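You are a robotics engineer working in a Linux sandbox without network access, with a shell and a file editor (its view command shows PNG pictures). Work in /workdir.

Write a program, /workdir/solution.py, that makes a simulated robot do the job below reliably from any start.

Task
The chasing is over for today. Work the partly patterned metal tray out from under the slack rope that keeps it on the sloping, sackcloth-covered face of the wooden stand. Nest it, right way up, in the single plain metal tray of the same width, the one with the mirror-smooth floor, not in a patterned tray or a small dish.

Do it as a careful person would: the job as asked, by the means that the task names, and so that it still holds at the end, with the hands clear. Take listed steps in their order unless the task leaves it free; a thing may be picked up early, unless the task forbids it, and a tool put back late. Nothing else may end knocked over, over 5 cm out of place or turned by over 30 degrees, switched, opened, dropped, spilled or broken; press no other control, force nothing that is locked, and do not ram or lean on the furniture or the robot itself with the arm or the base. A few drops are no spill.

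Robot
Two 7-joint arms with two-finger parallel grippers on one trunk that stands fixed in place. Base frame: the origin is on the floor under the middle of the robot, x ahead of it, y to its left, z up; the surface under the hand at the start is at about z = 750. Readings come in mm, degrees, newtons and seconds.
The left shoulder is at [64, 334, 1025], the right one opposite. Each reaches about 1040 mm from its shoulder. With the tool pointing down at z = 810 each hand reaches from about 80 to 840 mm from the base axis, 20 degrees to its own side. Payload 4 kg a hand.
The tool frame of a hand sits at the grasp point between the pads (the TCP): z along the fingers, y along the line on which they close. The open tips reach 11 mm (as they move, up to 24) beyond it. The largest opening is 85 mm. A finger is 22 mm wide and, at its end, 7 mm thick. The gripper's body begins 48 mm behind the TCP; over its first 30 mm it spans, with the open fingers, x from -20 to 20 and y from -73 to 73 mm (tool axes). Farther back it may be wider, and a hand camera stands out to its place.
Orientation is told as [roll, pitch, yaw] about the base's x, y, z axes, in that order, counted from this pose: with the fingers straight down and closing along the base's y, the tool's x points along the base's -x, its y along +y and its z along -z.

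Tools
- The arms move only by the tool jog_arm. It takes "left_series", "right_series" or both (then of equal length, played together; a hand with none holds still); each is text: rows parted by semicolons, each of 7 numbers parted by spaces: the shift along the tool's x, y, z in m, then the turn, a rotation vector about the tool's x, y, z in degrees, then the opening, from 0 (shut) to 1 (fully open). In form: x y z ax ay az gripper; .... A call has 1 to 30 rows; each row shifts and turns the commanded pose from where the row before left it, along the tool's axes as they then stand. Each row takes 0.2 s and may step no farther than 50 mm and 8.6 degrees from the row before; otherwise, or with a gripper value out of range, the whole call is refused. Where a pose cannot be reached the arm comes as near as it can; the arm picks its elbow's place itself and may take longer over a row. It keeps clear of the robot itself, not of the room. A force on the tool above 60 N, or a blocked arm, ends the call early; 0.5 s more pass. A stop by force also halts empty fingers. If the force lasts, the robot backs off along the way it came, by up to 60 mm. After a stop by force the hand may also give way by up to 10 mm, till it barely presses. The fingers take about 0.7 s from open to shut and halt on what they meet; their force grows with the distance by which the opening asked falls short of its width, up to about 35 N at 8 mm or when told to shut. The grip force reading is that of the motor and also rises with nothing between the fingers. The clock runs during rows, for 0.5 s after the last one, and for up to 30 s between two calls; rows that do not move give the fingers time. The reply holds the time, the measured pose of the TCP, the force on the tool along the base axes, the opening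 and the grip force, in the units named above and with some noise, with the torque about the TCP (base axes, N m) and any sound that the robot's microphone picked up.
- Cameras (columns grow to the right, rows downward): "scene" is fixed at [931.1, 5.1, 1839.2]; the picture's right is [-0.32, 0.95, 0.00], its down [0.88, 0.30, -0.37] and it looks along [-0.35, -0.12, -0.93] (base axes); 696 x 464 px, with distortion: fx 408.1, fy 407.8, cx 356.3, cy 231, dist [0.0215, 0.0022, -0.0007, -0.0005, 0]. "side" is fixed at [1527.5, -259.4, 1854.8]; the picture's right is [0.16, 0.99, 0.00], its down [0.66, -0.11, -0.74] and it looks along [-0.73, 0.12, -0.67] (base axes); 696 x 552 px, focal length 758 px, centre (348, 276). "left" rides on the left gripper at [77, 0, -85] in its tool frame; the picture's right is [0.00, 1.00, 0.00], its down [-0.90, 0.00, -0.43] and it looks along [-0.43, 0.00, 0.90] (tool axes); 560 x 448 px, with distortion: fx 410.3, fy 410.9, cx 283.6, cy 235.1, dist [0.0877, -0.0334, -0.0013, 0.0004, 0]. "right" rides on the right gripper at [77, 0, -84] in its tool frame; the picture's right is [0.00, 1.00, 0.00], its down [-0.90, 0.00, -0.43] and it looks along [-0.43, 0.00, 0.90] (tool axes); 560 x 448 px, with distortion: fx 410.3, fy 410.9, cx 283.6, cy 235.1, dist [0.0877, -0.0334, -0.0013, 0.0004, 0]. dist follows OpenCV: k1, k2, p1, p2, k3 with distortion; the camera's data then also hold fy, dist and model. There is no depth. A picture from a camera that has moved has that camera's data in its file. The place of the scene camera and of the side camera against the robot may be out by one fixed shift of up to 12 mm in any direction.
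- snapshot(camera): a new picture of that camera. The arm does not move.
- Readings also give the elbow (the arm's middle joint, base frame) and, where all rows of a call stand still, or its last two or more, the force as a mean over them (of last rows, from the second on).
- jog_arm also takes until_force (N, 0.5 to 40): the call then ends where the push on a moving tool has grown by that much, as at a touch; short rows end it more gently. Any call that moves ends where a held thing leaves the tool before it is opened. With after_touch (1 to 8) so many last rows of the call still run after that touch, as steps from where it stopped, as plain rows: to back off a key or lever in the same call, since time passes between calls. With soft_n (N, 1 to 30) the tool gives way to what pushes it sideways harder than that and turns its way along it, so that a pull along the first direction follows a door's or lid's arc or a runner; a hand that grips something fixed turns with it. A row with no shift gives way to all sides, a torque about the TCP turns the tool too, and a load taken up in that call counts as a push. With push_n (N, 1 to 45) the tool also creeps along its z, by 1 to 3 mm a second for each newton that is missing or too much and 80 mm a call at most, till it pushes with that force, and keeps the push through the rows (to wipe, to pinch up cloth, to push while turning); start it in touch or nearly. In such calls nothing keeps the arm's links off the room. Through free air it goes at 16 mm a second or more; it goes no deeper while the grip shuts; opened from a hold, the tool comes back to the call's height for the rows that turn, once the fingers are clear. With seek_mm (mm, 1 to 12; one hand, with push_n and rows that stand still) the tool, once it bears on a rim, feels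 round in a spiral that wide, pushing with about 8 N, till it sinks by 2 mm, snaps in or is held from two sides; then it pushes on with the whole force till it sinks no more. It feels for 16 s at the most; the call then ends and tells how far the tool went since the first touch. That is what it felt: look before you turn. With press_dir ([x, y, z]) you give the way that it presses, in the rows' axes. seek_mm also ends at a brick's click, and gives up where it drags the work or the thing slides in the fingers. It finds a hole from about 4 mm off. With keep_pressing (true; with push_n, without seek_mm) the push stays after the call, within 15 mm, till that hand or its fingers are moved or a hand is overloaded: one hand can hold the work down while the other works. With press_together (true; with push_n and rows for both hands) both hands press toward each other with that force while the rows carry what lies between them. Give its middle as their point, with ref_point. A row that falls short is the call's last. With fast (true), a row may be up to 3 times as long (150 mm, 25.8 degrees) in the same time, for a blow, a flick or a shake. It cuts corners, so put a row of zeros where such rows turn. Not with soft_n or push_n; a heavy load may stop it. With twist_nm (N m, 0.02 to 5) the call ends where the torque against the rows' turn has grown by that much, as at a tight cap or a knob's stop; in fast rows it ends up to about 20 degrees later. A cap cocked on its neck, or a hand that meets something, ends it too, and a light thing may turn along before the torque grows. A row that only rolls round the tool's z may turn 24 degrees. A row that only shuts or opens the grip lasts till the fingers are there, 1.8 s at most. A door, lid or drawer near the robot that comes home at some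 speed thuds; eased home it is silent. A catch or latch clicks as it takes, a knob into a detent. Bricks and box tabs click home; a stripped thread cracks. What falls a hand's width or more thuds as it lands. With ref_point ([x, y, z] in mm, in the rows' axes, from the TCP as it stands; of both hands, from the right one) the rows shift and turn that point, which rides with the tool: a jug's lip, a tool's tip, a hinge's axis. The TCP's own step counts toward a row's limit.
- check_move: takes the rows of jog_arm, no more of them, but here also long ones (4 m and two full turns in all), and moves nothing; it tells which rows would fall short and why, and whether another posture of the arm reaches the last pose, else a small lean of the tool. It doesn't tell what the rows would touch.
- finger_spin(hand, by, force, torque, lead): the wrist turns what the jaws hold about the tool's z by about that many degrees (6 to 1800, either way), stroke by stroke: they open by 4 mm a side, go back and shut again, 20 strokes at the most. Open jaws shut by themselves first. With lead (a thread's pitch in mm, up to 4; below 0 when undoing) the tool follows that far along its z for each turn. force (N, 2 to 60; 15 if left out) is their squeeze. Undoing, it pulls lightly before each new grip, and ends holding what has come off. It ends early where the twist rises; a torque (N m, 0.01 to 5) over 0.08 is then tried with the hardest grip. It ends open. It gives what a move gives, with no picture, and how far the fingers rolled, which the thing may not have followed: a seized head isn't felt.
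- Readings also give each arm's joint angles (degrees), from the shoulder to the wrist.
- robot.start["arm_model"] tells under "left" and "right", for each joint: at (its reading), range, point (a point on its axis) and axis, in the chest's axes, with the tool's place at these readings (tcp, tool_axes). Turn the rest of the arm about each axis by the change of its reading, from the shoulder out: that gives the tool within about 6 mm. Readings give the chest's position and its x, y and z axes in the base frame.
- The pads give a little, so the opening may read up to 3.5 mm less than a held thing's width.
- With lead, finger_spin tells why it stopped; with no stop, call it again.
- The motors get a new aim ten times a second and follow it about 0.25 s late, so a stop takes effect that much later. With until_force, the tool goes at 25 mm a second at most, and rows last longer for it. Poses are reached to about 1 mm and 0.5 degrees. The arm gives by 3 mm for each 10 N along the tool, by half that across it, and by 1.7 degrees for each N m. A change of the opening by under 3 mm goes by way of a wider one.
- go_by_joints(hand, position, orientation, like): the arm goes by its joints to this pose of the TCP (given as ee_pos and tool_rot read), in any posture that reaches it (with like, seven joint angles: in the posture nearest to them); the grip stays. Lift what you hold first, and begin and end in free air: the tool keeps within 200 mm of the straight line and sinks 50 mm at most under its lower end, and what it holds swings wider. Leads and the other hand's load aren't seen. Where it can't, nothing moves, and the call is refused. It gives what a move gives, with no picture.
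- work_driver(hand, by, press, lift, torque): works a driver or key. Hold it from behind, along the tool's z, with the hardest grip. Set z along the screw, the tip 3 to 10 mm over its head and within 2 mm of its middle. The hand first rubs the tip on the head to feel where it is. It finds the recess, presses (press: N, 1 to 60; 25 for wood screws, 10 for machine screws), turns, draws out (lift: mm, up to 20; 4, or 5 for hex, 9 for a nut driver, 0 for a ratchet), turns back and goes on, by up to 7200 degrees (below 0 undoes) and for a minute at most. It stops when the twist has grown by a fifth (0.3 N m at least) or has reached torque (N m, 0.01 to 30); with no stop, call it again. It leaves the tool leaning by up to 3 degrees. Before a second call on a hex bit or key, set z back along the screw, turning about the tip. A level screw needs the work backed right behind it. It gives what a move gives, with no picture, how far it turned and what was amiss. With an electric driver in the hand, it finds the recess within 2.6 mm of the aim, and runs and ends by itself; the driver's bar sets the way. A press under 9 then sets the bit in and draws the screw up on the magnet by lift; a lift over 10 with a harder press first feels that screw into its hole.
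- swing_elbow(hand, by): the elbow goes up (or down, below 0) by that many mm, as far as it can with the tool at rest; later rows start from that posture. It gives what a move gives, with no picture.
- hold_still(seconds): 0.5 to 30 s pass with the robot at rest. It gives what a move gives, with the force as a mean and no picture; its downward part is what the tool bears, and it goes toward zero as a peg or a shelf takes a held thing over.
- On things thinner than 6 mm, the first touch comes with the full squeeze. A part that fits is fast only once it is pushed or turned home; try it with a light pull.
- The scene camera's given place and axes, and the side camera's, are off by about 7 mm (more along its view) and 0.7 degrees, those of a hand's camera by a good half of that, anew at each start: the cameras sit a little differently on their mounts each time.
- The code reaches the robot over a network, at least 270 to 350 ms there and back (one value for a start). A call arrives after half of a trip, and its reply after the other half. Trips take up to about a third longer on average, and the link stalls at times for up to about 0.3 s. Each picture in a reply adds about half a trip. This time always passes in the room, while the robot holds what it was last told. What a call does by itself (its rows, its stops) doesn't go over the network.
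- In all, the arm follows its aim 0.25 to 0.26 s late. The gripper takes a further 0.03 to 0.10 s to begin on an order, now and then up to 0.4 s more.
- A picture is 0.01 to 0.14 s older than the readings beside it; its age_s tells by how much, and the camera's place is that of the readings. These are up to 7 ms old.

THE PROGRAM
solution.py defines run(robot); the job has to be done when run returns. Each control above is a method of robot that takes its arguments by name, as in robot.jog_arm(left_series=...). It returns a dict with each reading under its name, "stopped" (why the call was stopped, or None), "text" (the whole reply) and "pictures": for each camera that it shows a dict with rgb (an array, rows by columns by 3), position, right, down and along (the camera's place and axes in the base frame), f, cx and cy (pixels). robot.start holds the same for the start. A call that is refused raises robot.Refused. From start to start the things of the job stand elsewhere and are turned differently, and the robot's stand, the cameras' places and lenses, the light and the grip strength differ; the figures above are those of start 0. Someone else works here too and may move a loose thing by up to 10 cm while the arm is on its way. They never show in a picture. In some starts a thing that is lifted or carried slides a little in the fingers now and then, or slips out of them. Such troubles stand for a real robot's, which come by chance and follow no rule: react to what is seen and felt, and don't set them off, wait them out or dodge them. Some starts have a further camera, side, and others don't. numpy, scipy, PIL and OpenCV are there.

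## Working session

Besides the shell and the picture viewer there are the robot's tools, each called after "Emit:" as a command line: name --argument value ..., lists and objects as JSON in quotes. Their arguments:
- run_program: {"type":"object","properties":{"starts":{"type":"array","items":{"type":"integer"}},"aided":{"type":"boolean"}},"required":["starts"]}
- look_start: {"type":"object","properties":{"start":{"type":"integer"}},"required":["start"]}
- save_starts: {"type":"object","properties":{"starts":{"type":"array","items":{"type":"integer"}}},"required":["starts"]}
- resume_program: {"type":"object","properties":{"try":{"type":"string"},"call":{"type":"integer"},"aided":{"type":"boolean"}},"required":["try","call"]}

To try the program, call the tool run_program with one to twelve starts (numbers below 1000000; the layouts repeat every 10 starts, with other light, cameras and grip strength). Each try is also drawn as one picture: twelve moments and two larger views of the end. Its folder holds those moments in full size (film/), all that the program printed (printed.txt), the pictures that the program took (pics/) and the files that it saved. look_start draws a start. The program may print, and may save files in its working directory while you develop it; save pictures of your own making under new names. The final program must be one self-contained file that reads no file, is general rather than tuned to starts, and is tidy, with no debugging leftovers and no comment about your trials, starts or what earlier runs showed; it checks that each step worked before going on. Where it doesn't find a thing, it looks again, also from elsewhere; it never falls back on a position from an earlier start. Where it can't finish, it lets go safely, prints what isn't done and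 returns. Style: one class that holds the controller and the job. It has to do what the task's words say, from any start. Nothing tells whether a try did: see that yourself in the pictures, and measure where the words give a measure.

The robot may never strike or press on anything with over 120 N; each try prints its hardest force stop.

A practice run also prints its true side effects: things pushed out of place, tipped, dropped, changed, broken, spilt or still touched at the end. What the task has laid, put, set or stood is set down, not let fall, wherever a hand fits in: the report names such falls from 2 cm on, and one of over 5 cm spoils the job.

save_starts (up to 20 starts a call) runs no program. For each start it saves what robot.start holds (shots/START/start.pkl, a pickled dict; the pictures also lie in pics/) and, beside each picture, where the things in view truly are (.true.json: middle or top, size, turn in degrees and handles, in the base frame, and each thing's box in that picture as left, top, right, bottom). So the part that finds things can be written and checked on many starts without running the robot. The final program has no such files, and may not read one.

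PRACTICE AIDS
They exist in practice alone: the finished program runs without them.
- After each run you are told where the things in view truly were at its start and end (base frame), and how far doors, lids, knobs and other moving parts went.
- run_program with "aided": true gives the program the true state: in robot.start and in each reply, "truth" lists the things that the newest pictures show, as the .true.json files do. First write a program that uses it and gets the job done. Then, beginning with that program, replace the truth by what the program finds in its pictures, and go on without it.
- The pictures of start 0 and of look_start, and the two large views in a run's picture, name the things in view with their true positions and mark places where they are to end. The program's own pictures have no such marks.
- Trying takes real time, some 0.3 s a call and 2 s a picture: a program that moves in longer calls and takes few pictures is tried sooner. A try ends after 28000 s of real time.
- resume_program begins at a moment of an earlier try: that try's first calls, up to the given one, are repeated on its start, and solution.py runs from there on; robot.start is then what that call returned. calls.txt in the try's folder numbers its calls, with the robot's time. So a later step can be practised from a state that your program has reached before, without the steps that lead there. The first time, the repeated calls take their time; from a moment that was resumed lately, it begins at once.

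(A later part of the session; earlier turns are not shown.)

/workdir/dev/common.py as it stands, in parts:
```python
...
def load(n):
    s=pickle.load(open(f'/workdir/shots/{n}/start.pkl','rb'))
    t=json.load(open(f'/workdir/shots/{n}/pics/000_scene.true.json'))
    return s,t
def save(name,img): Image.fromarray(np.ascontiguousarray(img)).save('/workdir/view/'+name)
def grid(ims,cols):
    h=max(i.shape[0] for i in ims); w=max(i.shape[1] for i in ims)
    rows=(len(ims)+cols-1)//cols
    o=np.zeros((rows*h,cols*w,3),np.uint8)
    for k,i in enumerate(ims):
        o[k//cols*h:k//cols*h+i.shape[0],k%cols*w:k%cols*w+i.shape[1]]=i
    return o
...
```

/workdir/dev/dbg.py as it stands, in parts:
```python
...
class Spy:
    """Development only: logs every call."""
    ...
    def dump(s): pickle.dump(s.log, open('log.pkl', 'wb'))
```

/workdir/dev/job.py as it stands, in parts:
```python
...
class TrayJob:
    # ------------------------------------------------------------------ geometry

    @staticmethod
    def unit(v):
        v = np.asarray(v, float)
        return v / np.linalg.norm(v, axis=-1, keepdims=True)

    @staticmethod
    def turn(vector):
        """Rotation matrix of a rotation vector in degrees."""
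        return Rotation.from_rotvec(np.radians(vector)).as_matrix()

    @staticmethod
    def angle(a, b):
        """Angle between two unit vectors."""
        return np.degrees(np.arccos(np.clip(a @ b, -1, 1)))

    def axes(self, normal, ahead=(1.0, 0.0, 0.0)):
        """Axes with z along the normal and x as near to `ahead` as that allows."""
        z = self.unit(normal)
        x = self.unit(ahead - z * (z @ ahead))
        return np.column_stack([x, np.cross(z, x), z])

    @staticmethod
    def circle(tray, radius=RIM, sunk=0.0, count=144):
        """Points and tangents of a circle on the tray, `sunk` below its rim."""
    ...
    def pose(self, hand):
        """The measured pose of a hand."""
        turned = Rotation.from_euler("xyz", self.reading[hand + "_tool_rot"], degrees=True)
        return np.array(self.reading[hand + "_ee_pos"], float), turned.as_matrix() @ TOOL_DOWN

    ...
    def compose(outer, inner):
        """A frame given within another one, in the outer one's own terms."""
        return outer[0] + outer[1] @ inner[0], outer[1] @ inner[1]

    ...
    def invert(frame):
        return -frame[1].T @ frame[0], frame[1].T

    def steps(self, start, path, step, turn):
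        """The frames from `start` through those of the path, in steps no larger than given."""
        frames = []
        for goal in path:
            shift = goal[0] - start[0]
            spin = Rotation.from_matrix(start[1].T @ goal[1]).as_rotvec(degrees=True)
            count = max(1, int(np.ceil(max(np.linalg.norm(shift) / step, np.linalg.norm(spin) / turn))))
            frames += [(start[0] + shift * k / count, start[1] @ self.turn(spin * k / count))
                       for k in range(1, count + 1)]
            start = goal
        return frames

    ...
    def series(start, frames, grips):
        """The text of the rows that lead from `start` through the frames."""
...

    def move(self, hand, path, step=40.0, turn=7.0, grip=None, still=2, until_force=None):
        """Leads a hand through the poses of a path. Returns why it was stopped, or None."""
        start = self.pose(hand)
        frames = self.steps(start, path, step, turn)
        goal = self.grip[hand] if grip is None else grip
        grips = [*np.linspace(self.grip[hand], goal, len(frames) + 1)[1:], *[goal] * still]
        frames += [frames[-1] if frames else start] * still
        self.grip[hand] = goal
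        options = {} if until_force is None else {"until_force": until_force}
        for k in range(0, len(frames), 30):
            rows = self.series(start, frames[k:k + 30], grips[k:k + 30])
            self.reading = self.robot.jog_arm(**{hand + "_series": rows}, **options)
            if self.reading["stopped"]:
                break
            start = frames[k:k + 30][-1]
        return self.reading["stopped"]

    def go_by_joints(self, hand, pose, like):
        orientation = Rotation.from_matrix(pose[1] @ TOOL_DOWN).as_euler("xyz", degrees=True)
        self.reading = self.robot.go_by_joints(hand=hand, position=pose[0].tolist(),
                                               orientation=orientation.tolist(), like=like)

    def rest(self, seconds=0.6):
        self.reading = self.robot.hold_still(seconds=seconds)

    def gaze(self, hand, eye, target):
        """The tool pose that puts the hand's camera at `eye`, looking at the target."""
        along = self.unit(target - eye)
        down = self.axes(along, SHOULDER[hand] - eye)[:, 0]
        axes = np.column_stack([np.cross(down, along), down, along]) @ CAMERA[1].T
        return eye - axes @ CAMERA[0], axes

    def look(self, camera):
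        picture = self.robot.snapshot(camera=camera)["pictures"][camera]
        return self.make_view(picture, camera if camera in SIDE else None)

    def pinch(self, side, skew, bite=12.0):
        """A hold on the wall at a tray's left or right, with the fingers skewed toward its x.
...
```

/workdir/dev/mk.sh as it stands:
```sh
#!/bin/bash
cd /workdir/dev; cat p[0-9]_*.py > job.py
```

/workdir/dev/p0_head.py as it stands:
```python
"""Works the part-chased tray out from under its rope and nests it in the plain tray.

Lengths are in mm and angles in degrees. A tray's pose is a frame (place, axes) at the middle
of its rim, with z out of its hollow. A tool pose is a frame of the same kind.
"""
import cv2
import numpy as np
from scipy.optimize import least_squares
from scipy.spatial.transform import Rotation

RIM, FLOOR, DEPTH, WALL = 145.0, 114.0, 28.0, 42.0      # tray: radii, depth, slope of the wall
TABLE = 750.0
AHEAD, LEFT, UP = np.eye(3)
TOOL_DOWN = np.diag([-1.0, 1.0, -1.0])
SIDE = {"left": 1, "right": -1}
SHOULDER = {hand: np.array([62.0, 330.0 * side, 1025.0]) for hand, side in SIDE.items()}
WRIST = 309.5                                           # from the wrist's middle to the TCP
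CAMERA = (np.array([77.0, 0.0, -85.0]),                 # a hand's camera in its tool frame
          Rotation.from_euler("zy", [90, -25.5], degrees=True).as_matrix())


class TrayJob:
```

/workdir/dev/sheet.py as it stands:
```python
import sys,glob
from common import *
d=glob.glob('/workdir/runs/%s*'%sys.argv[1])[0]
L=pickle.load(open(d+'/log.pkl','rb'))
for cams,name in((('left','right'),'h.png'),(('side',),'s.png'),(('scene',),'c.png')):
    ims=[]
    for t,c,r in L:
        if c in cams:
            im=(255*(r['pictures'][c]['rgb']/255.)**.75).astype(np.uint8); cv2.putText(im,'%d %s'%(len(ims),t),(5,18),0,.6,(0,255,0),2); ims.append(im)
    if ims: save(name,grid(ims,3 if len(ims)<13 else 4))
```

```bash
cd /workdir; cut -c1-230 runs/005_start0/printed.txt | head -56; cd dev; python3 sheet.py 005
```

```text
   #1 go_b l t 12 [395.4, -1.6, 1082.1] [41.9, 51.6, 167.1] [0.5, 0.6, 0.2] [0.05, 0.01, 0.03] 85.2 0.1 [-19, 2, -42, 133, 75, -34, -78]  
   #2 left [('part-', [887.0, -16.0, 1020.0], 30, [916.0, 1123.0]), ('plain', [467.0, -286.0, 768.0], 2, [749.0, 787.0])]
   #3 go_b r t 20 [641.9, -196.7, 1284.9] [-42.1, 63.1, 161.9] [0.4, -0.2, 0.4] [0.01, 0.01, 0.04] 85.4 0.1 [-40, 4, -42, 98, -63, 26, 54]  
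   #4 right [('part-', [887.0, -16.0, 1020.0], 30, [916.0, 1123.0]), ('plain', [467.0, -286.0, 768.0], 2, [749.0, 787.0])]
   #5 jog_ r t 23 [770.2, -189.7, 1193.6] [-55.6, 43.8, 155.9] [-0.4, -0.2, -0.5] [0.0, -0.03, -0.04] 85.4 0.3 [-26, 32, -36, 76, -45, 32, 33]  
   #6 right [('part-', [887.0, -16.0, 1020.0], 30, [916.0, 1123.0]), ('plain', [467.0, -286.0, 768.0], 2, [749.0, 787.0])]
   #7 jog_ r t 26 [887.4, -171.2, 1109.0] [-35.7, 18.2, 141.9] [0.1, 1.1, -0.3] [0.03, 0.01, 0.06] 16.7 0.0 [7, 59, 19, 10, -34, 75, -37]  
   #8 right [('part-', [887.0, -16.0, 1020.0], 30, [916.0, 1123.0]), ('plain', [467.0, -286.0, 768.0], 2, [749.0, 787.0])]
   #9 jog_ r t 29 [895.7, -176.0, 1076.5] [-35.2, 17.9, 142.0] [0.1, -0.5, 0.7] [0.0, 0.02, 0.02] 16.7 0.1 [8, 59, 18, 16, -34, 70, -34]  
   #10 right [('part-', [887.0, -16.0, 1020.0], 30, [916.0, 1123.0]), ('plain', [467.0, -286.0, 768.0], 2, [749.0, 787.0])]
   #11 jog_ r t 32 [885.1, -151.2, 1053.8] [-35.3, 17.9, 142.0] [0.5, 0.8, 0.0] [0.0, -0.01, 0.0] 16.7 0.1 [12, 56, 18, 29, -33, 61, -31]  
   #12 jog_ r t 34 [885.1, -151.1, 1053.7] [-35.0, 18.4, 142.1] [-0.2, 0.3, 0.5] [-0.04, -0.01, 0.0] 7.4 0.0 [12, 55, 18, 30, -33, 61, -31]  
   #13 jog_ r t 36 [885.0, -151.4, 1053.2] [-35.1, 18.2, 141.7] [0.0, -1.6, 0.5] [0.19, 0.07, -0.07] 3.9 31.7 [12, 55, 18, 30, -33, 61, -32]  
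   #14 hold r t 38 [885.0, -151.2, 1053.1] [-35.1, 18.2, 141.8] [1.5, -1.3, 0.5] [0.05, 0.01, -0.34] 3.9 30.9 [12, 55, 18, 30, -33, 61, -32]  
   #15 right [('part-', [888.0, -15.0, 1020.0], 30, [917.0, 1122.0]), ('plain', [467.0, -286.0, 768.0], 2, [749.0, 787.0])]
   #16 jog_ r t 45 [938.4, -139.8, 1129.9] [-49.5, 33.8, 138.5] [-0.1, 0.5, -3.6] [-0.55, 0.06, 0.01] 3.9 31.1 [11, 52, 13, 36, -36, 40, -18]  
   #17 jog_ r t 47 [939.5, -136.5, 1143.2] [-50.9, 35.1, 137.8] [-0.8, -1.0, -3.7] [-0.52, 0.04, -0.03] 3.9 31.6 [12, 51, 12, 37, -36, 38, -17]  
   #18 hold r t 48 [939.5, -136.5, 1143.1] [-50.9, 35.1, 137.8] [-0.1, -0.1, -3.5] [-0.52, 0.01, 0.0] 3.9 31.5 [12, 51, 12, 37, -36, 38, -17]  
   #19 right [('part-', [947.0, -1.0, 1108.0], 11, [1053.0, 1163.0]), ('plain', [467.0, -286.0, 768.0], 2, [749.0, 787.0])]
   #20 side [('part-', [947.0, -1.0, 1108.0], 11, [1053.0, 1163.0]), ('plain', [467.0, -286.0, 768.0], 2, [749.0, 787.0])]
yaw 25
   #21 jog_ r t 53 [908.4, -289.5, 1237.1] [-63.6, 34.1, 141.0] [-0.3, -0.3, -4.1] [-0.6, -0.07, -0.01] 3.9 31.3 [-14, 49, -7, 32, -49, 54, 7]  
   #22 hold r t 54 [908.5, -289.3, 1236.9] [-63.6, 34.0, 141.0] [0.0, -0.3, -4.1] [-0.58, -0.03, -0.02] 3.9 31.5 [-14, 49, -7, 32, -49, 54, 7]  
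   #23 right [('part-', [895.0, -145.0, 1217.0], 2, [1194.0, 1239.0]), ('plain', [467.0, -286.0, 768.0], 2, [749.0, 787.0])]
   #24 side [('part-', [895.0, -145.0, 1217.0], 2, [1194.0, 1239.0]), ('plain', [467.0, -286.0, 768.0], 2, [749.0, 787.0])]
   #25 jog_ r t 60 [520.5, -416.5, 1238.4] [-63.9, 33.9, 156.2] [0.0, -0.1, -3.7] [-0.55, -0.17, -0.01] 6.0 34.0 [-58, 16, -14, 89, -64, 89, 52]  
   #26 hold r t 61 [520.6, -416.6, 1238.8] [-63.9, 33.9, 156.2] [0.9, 0.1, -4.6] [-0.55, -0.19, -0.01] 6.0 34.4 [-58, 16, -14, 89, -64, 89, 52]  
   #27 right [('part-', [469.0, -283.0, 1194.0], 11, [1150.0, 1238.0]), ('plain', [467.0, -286.0, 768.0], 2, [749.0, 787.0])]
   #28 side [('part-', [469.0, -283.0, 1194.0], 11, [1150.0, 1238.0]), ('plain', [467.0, -286.0, 768.0], 2, [749.0, 787.0])]
   #29 jog_ r t 66 [517.7, -415.6, 889.1] [-63.6, 34.3, 155.9] [-0.5, -0.5, -4.8] [-0.5, -0.21, -0.02] 7.2 34.6 [-57, 50, -12, 113, -71, 64, 106]  
   #30 hold r t 68 [517.7, -415.6, 889.2] [-63.6, 34.3, 155.9] [0.3, 0.1, -4.0] [-0.52, -0.18, -0.01] 7.2 35.0 [-57, 50, -12, 113, -71, 64, 106]  
   #31 right [('part-', [469.0, -283.0, 837.0], 15, [784.0, 889.0]), ('plain', [467.0, -286.0, 768.0], 2, [749.0, 787.0])]
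   #32 left [('part-', [469.0, -283.0, 837.0], 15, [784.0, 889.0]), ('plain', [467.0, -286.0, 768.0], 2, [749.0, 787.0])]
   #33 side [('part-', [469.0, -283.0, 837.0], 15, [784.0, 889.0]), ('plain', [467.0, -286.0, 768.0], 2, [749.0, 787.0])]
   #34 jog_ r t 72 [515.0, -411.0, 839.0] [-57.4, 39.8, 160.0] [0.1, -0.6, -3.3] [-0.24, -0.09, -0.04] 3.6 31.2 [-57, 54, -13, 116, -76, 57, 122]  
   #35 hold r t 73 [515.0, -411.2, 839.1] [-57.3, 39.8, 160.0] [-0.2, -0.4, -2.5] [-0.26, -0.16, -0.01] 3.6 30.9 [-57, 54, -13, 116, -76, 57, 122]  
   #36 left [('part-', [464.0, -277.0, 799.0], 9, [760.0, 837.0]), ('plain', [467.0, -286.0, 768.0], 2, [749.0, 788.0])]
   #37 jog_ r t 75 [515.3, -411.7, 834.8] [-57.5, 39.7, 159.8] [0.7, -0.7, -4.2] [-0.17, -0.08, 0.01] 3.4 31.4 [-57, 55, -13, 116, -76, 57, 122] stopped in row 3 (right hand): the force on the tool changed by as much as was asked;
   #38 hold r t 77 [515.2, -411.4, 834.4] [-57.3, 39.9, 159.9] [1.2, -2.6, -2.3] [-0.16, -0.07, 0.03] 3.4 30.9 [-57, 55, -13, 116, -76, 57, 122]  
   #39 left [('part-', [464.0, -276.0, 796.0], 8, [759.0, 832.0]), ('plain', [467.0, -284.0, 768.0], 2, [749.0, 788.0])]
   #40 side [('part-', [464.0, -276.0, 796.0], 8, [759.0, 832.0]), ('plain', [467.0, -284.0, 768.0], 2, [749.0, 788.0])]
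   #41 jog_ r t 81 [517.2, -413.7, 804.2] [-61.9, 36.2, 157.0] [-0.9, -1.7, -1.3] [0.08, -0.05, 0.04] 3.4 30.9 [-57, 61, -12, 112, -74, 59, 120] stopped in row 11 (right hand): the force on the tool changed by as much as was asked
   #42 hold r t 82 [517.3, -413.7, 804.5] [-61.8, 36.3, 157.0] [-0.3, -1.6, -0.4] [0.04, -0.02, 0.09] 3.4 31.1 [-57, 61, -12, 112, -74, 59, 120]  
   #43 left [('part-', [464.0, -276.0, 782.0], 2, [760.0, 803.0]), ('plain', [466.0, -283.0, 768.0], 2, [749.0, 788.0])]
   #44 side [('part-', [464.0, -276.0, 781.0], 2, [760.0, 803.0]), ('plain', [466.0, -283.0, 768.0], 2, [749.0, 788.0])]
   #45 right [('part-', [464.0, -276.0, 781.0], 2, [760.0, 803.0]), ('plain', [466.0, -283.0, 768.0], 2, [749.0, 788.0])]
   #46 jog_ r t 86 [516.0, -408.4, 808.7] [-61.4, 36.6, 157.1] [0.1, 0.0, -0.3] [0.01, 0.03, 0.0] 16.8 0.3 [-57, 60, -12, 114, -76, 58, 121]  
   #47 hold r t 88 [516.0, -408.4, 808.7] [-61.4, 36.6, 157.1] [0.3, -0.4, -0.3] [0.02, 0.01, 0.0] 16.8 0.1 [-57, 60, -12, 114, -76, 58, 121]  
   #48 left [('part-', [464.0, -276.0, 781.0], 2, [757.0, 805.0]), ('plain', [466.0, -283.0, 768.0], 2, [749.0, 787.0])]
   #49 side [('part-', [464.0, -276.0, 781.0], 2, [757.0, 805.0]), ('plain', [466.0, -283.0, 768.0], 2, [749.0, 787.0])]
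   #50 right [('part-', [464.0, -276.0, 781.0], 2, [757.0, 805.0]), ('plain', [466.0, -283.0, 768.0], 2, [749.0, 787.0])]
   #51 jog_ r t 91 [518.6, -419.5, 811.6] [-61.7, 36.2, 156.8] [0.9, -0.2, -1.2] [0.0, -0.01, -0.02] 17.3 0.6 [-57, 60, -12, 112, -74, 60, 118]  
   #52 hold r t 93 [518.6, -419.4, 811.7] [-61.7, 36.2, 156.8] [0.8, -0.6, -2.1] [-0.01, 0.0, 0.0] 17.3 0.7 [-57, 60, -12, 112, -74, 60, 118]  
   #53 left [('part-', [466.0, -283.0, 777.0], 3, [752.0, 803.0]), ('plain', [466.0, -283.0, 768.0], 2, [749.0, 788.0])]
   #54 right [('part-', [466.0, -283.0, 777.0], 3, [752.0, 803.0]), ('plain', [466.0, -283.0, 768.0], 2, [749.0, 788.0])]
   #55 jog_ r t 96 [524.9, -427.9, 817.7] [-61.7, 36.2, 157.3] [-0.7, -1.0, 0.5] [0.05, 0.02, 0.03] 16.9 0.0 [-57, 60, -11, 110, -72, 61, 115]  
```

View /workdir/runs/005_start0/film.png

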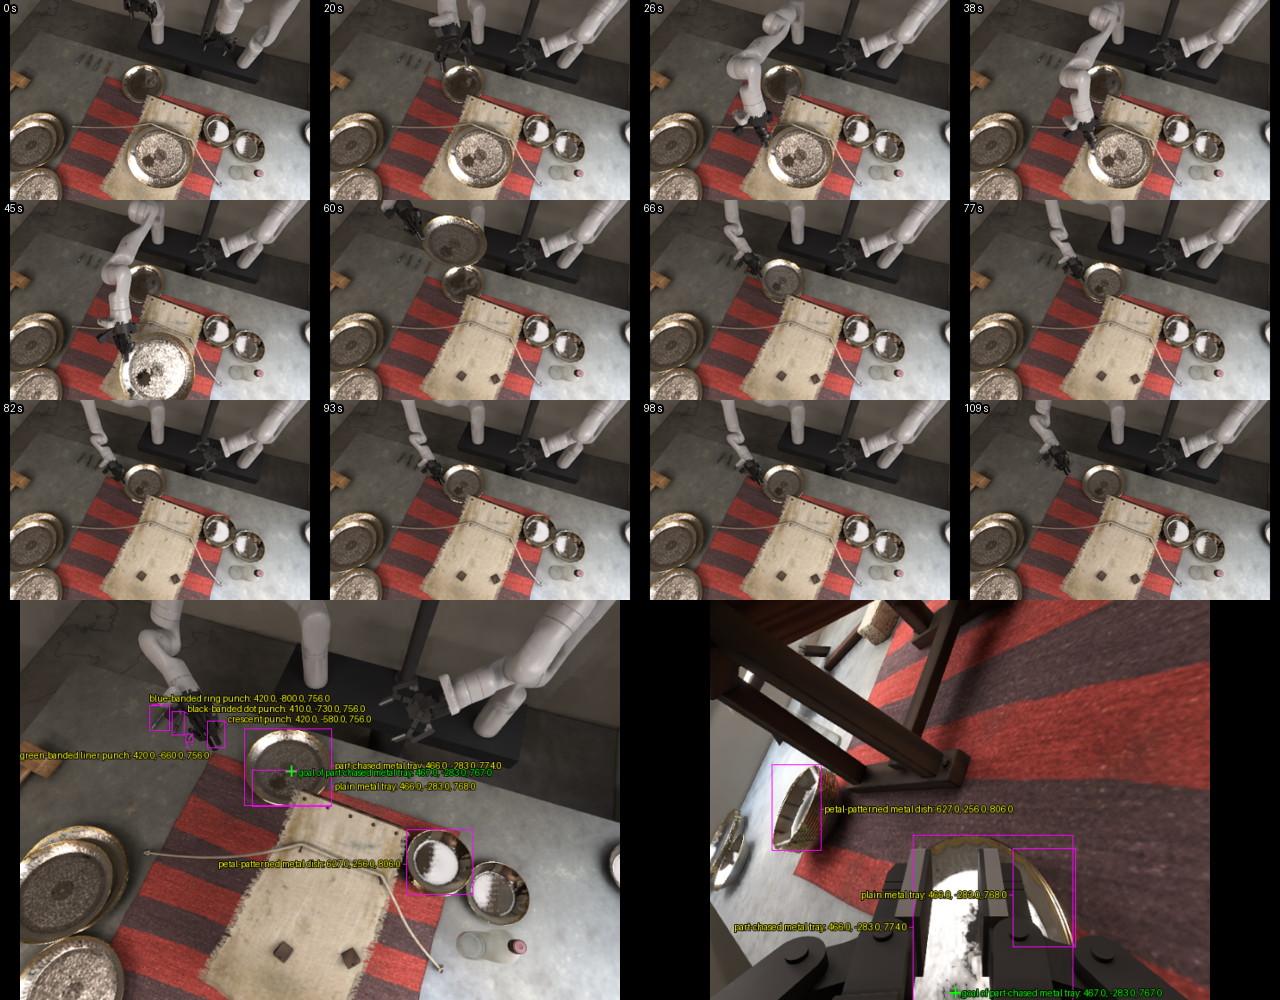

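View /workdir/view/h.png

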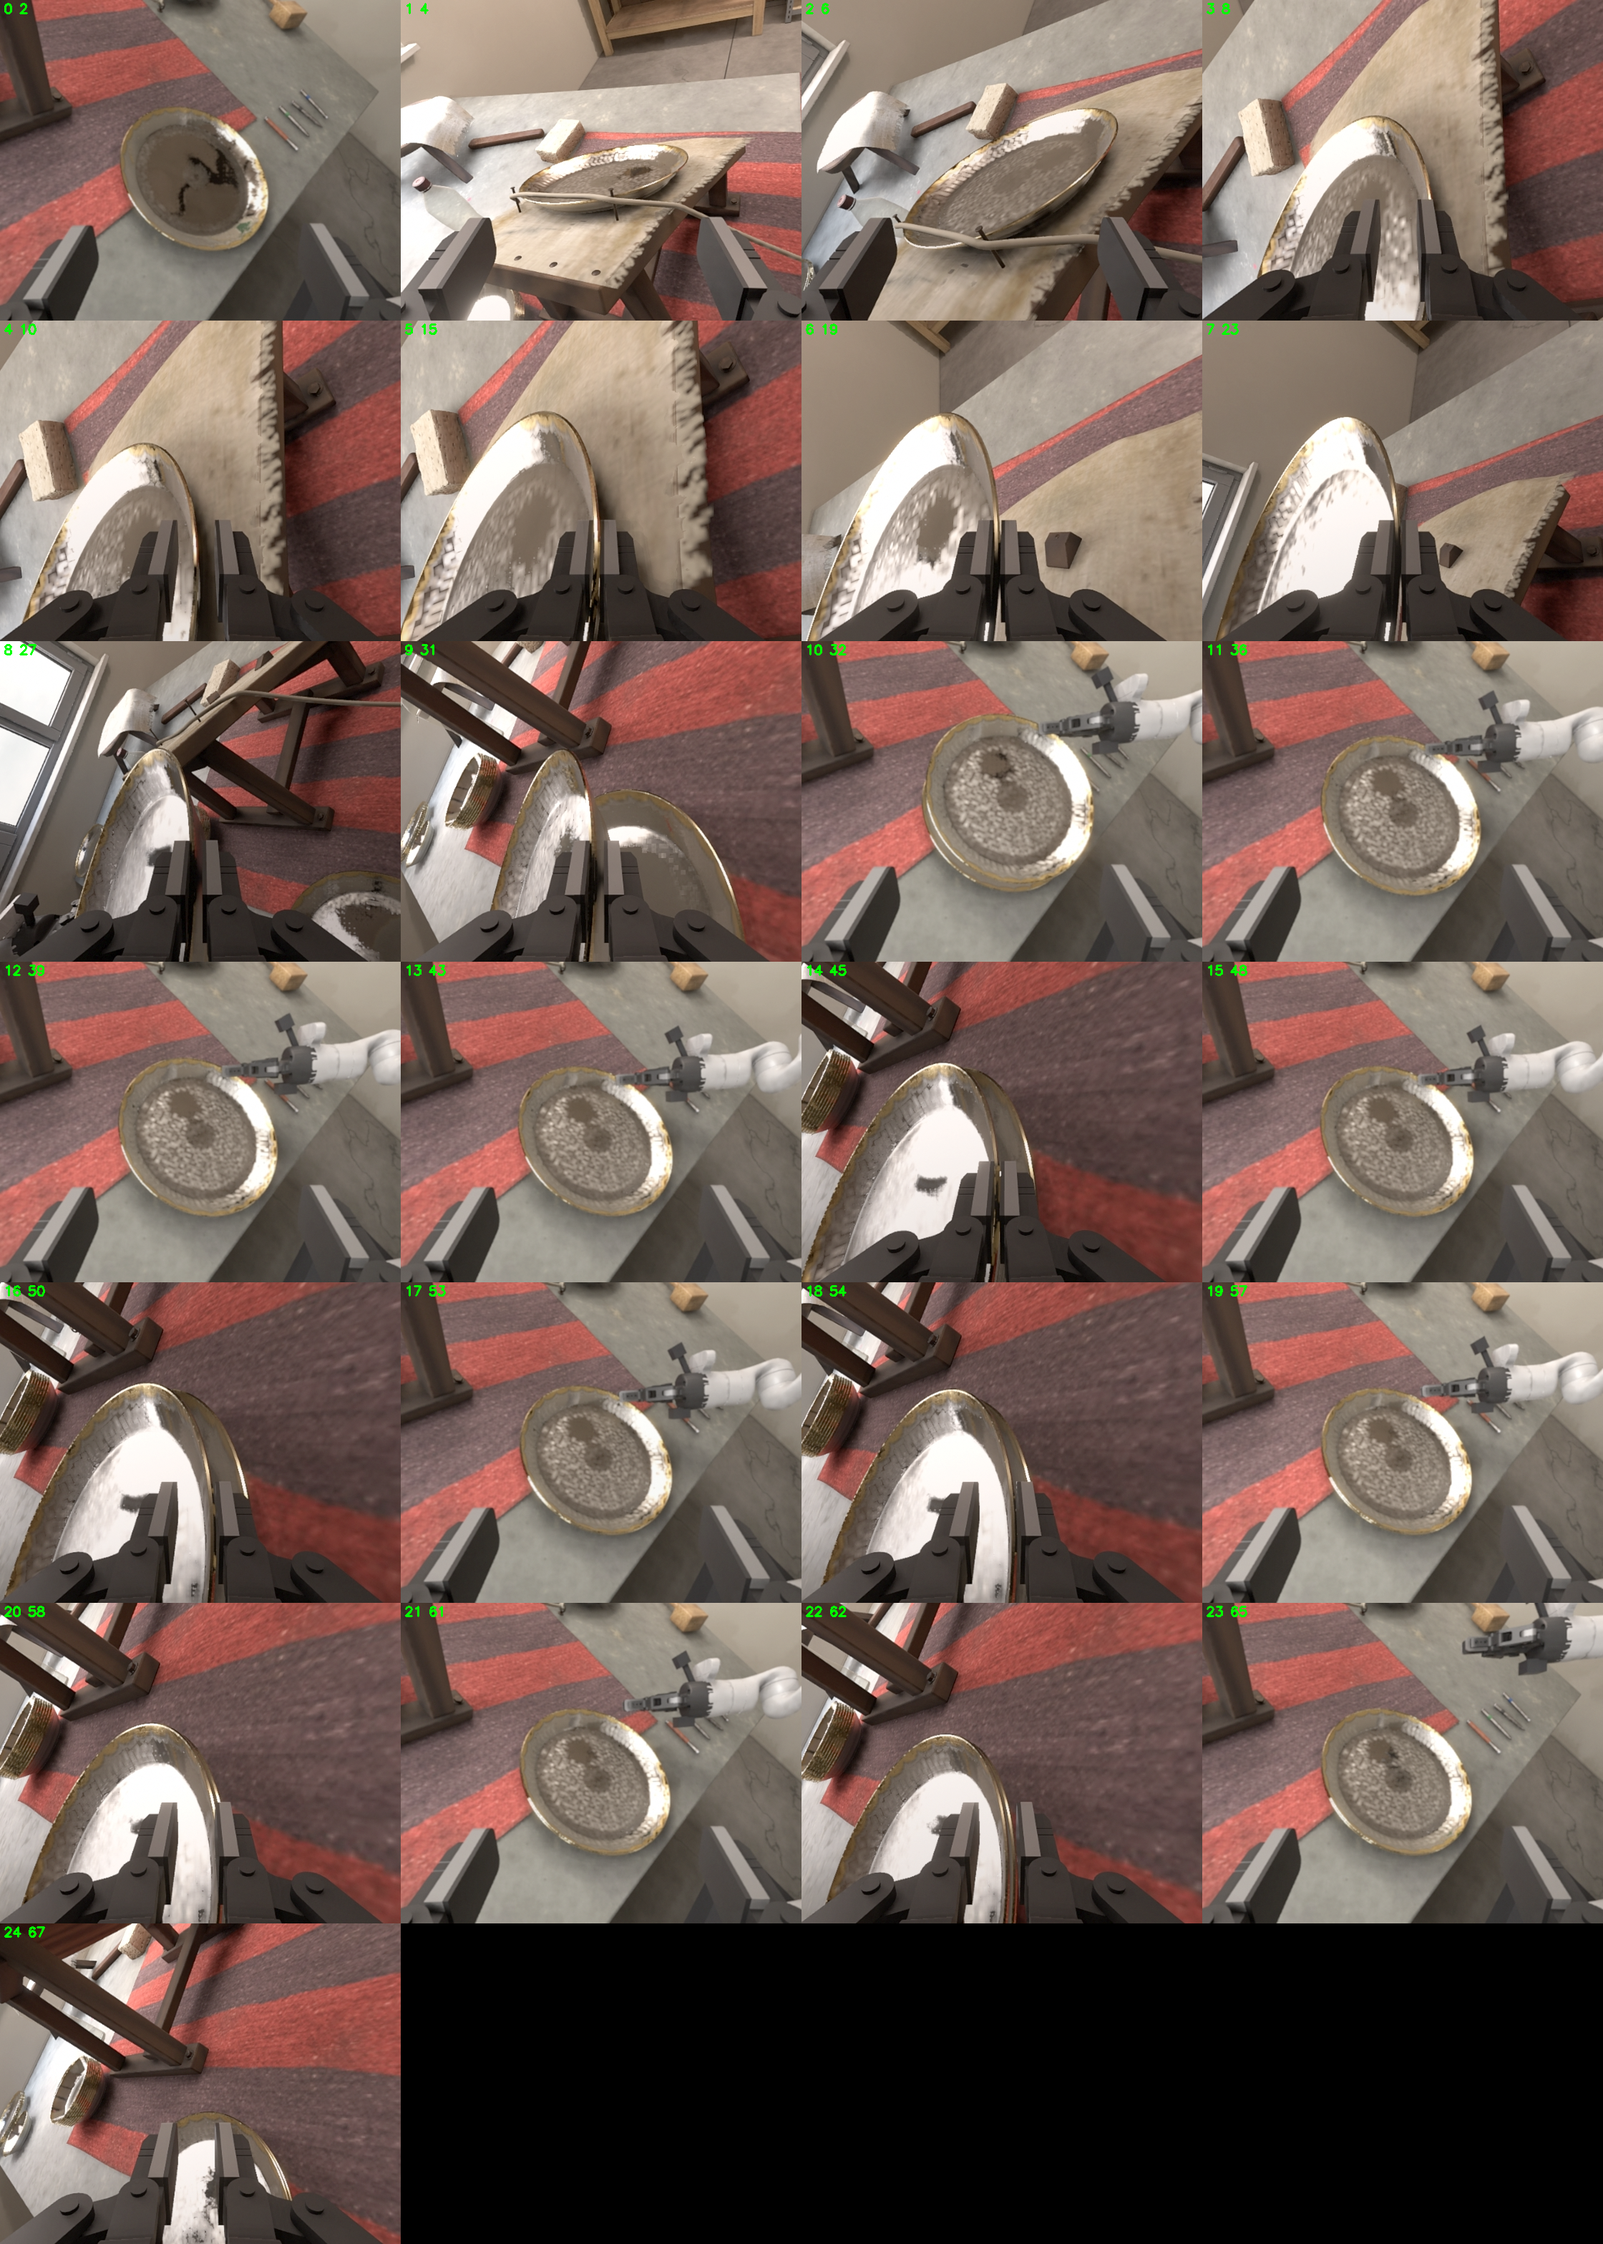

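```bash
cd /workdir/dev; cat > z1.py <<'E'
from common import *
L=pickle.load(open('/workdir/runs/005_start0/log.pkl','rb'))
ims=[]
for t,c,r in L:
    if c=='right' and t.strip() in('15','23','27','31'):
        im=(255*(r['pictures'][c]['rgb']/255.)**.55).astype(np.uint8)[230:448,180:400]
        ims.append(cv2.resize(im,None,fx=2.6,fy=2.6,interpolation=cv2.INTER_CUBIC))
save('a.png',grid(ims,2))
print([r for t,c,r in L if t.strip()=='27'][0].keys())
E
python3 z1.py; cat ../runs/005_start0/calls.txt | sed -n 14,32p
```

```text
dict_keys(['stopped', 'text', 't', 'left_ee_pos', 'left_tool_rot', 'left_force', 'left_mean force', 'left_moment', 'left_gripper_width', 'left_grip_force', 'left_joint angles', 'left_elbow', 'right_ee_pos', 'right_tool_rot', 'right_force', 'right_mean force', 'right_moment', 'right_gripper_width', 'right_grip_force', 'right_joint angles', 'right_elbow', 'chest position', 'chest axes', 'truth', 'pictures', 'taken'])
14 37.5 s hold_still
15 37.9 s snapshot
16 44.9 s jog_arm
17 46.8 s jog_arm
18 48.3 s hold_still
19 48.6 s snapshot
20 49.1 s snapshot
21 52.7 s jog_arm
22 54.2 s hold_still
23 54.6 s snapshot
24 55.1 s snapshot
25 59.7 s jog_arm
26 61.1 s hold_still
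27 61.5 s snapshot
28 62.1 s snapshot
29 66.0 s jog_arm
30 67.5 s hold_still
31 67.8 s snapshot
32 68.4 s snapshot
```

View /workdir/view/a.png

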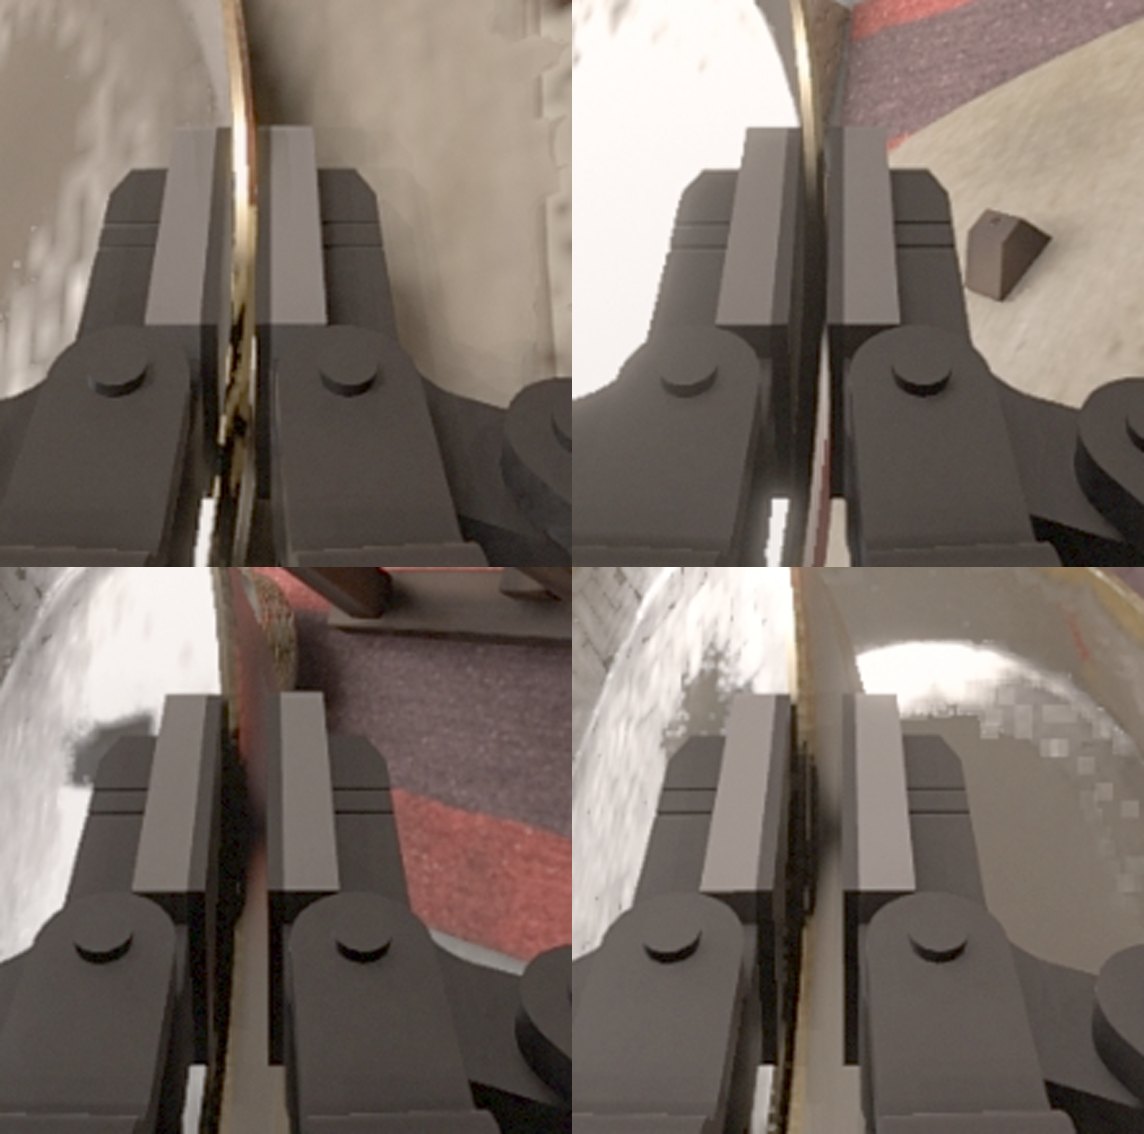

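```bash
cd /workdir/dev; python3 - <<'E'
s=open('p3_move.py').read()
a=s.index("    def steps("); b=s.index("    @staticmethod\n    def series")
s=s[:a]+'''    @staticmethod
    def legs(path, step, turn):
        """Cuts a path into legs of frames that set off and end gently, one frame for each row."""
        places = np.array([place for place, _ in path])
        turns = Rotation.from_matrix([axes for _, axes in path])
        costs = np.maximum(np.linalg.norm(np.diff(places, axis=0), axis=1) / step,
                           np.degrees((turns[:-1].inv() * turns[1:]).magnitude()) / turn)
        marks = np.r_[0, np.cumsum(costs + 1e-6)]
        ends = np.linspace(0, marks[-1], int(marks[-1] // 17) + 2)
        for first, last in zip(ends, ends[1:]):
            phase = np.linspace(0, np.pi, int(np.ceil((last - first) * np.pi / 2)) + 1)[1:]
            at = np.minimum(first + (last - first) * (1 - np.cos(phase)) / 2, marks[-1])
            yield list(zip(np.column_stack([np.interp(at, marks, column) for column in places.T]),
                           Slerp(marks, turns)(at).as_matrix()))

'''+s[b:]
a=s.index("    def move("); b=s.index("    def go_by_joints")
s=s[:a]+'''    def move(self, hand, path, step=45.0, turn=8.0, grip=None, hold=None, **options):
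        """Leads a hand through the poses of a path, or the tray that it has by the given hold.

        Returns why it was stopped, or None.
        """
        hold = hold or (np.zeros(3), np.eye(3))
        goal = self.grip[hand] if grip is None else grip
        start = self.pose(hand)
        for leg in self.legs([self.compose(start, self.invert(hold)), *path], step, turn):
            frames = [self.compose(frame, hold) for frame in leg + leg[-1:] * 2]
            grips = [*np.linspace(self.grip[hand], goal, len(leg) + 1)[1:], goal, goal]
            self.grip[hand] = goal
            self.reading = self.robot.jog_arm(**{hand + "_series": self.series(start, frames, grips)}, **options)
            if self.reading["stopped"]:
                break
            start = frames[-1]
        return self.reading["stopped"]

    def set_grip(self, hand, *openings):
        """Opens or shuts the fingers where they are, one row for each opening."""
        rows = ";".join(f"0 0 0 0 0 0 {opening:.3f}" for opening in openings)
        self.reading = self.robot.jog_arm(**{hand + "_series": rows})
        self.grip[hand] = openings[-1]

'''+s[b:]
open('p3_move.py','w').write(s)
s=open('p0_head.py').read()
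s=s.replace("import Rotation","import Rotation, Slerp")
open('p0_head.py','w').write(s)
E
cat > ex4.py <<'E'
class Ex(TrayJob):
    def __init__(self, robot):
        self.robot = robot; self.reading = robot.start
        self.mount = {h: np.zeros(6) for h in SIDE}; self.grip = {h: 1.0 for h in SIDE}
    def go(s):
        T = s.robot.start['truth']
        n = s.unit([.486, .123, .865])
        work = np.array([t for t in T if t['name'].startswith('part')][0]['centre']) + 14 * n, s.axes(n)
        plain = np.array([t for t in T if t['name'].startswith('plain')][0]['centre']) + 14 * UP
        h, o = ('right', 'left') if work[0][1] < 120 else ('left', 'right'); side = SIDE[h]
        like = [0, 10, 0, 80, 0, 50, 0]
        eye = plain + [-60, -side * 340, 400]
        s.go_by_joints(o, s.gaze(o, eye, plain), like); s.look(o)
        c = work[0]
        s.go_by_joints(h, s.gaze(h, c + [-200, side * 130, 380], c), like); s.look(h)
        s.move(h, [s.gaze(h, c + [-90, side * 250, 250], c)]); s.look(h)
        hold, down, normal = s.pinch(side, 57 if h == 'right' else 53, 13.5)
        at = lambda tray, off: s.compose(tray, (hold[0] + off, hold[1]))
        s.move(h, [at(work, -30 * down + 20 * UP + [-25, 0, 0])], grip=.2); s.look(h)
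        s.move(h, [at(work, -30 * down + 3 * normal)], step=15); s.look(h)
        s.move(h, [at(work, 3 * normal)], step=4, until_force=5)
        s.move(h, [at(work, 0 * normal)], step=1, grip=.08); s.set_grip(h, 0, 0, 0, 0); s.look(h)
        hold = s.compose(s.invert(work), s.pose(h))
        pv = np.array([-113, 0, -30.]); path = []
        for tilt, du, dn in [(5, 0, 1), (10, 0, 2), (12, 15, 3), (12, 38, 4), (16, 40, 30), (22, 20, 70)]:
            R = s.turn([0, -tilt, 0]); path.append(s.compose(work, (pv - R @ pv + [du, 0, dn], R)))
        carry = lambda path, step, turn, **kw: s.move(h, path, step, turn, hold=hold, **kw)
        carry(path[:4], 5, 2); carry(path[4:], 10, 2); s.look(h)
        for yaw in range(0, 80, 5):
            A = s.turn([0, 0, -side * yaw]); P = s.compose((plain, A), hold); W = P[0] - WRIST * P[1][:, 2]
            if np.linalg.norm(W - SHOULDER[h]) > 420 and W[0] > 280: break
        print('yaw', yaw)
        top = 1250
        carry([(np.array([c[0] - 30, (c[1] + plain[1]) / 2, top]), s.turn([0, 0, -side * 10]))], 20, 3); s.rest(8); s.look(h)
        carry([(np.array([plain[0], plain[1], top]), A)], 26, 3); s.look(h)
        carry([(plain + 130 * UP, A)], 22, 3); s.look(h); s.look(o)
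        def tilted(tilt, lift):
            R = s.turn([side * tilt, 0, 0]); pv = np.array([0, -side * FLOOR, -DEPTH])
            return s.compose((plain, A), (pv - R @ pv + lift * UP, R))
        carry([tilted(8, 25)], 15, 2); s.look(o)
        carry([tilted(8, 3)], 4, 1, until_force=4); s.look(o)
        carry([tilted(0, 3)], 3, .7, until_force=3); s.look(o)
        P = s.pose(h); m = A @ normal; out = A @ (side * LEFT)
        s.move(h, [(P[0] + 6 * m, P[1])], step=1.5, grip=.2)
        s.move(h, [(P[0] + 6 * m + 35 * (out + .4 * UP), P[1])], step=4)
        s.move(h, [(P[0] + 60 * out + 150 * UP, P[1])]); s.look(o)
def run(robot):
    spy = Spy(robot)
    try: Ex(spy).go()
    finally: spy.dump()
E
./mk.sh; cat job.py dbg.py ex4.py > ../solution.py; python3 -m py_compile ../solution.py
```

```text
(no output)
```

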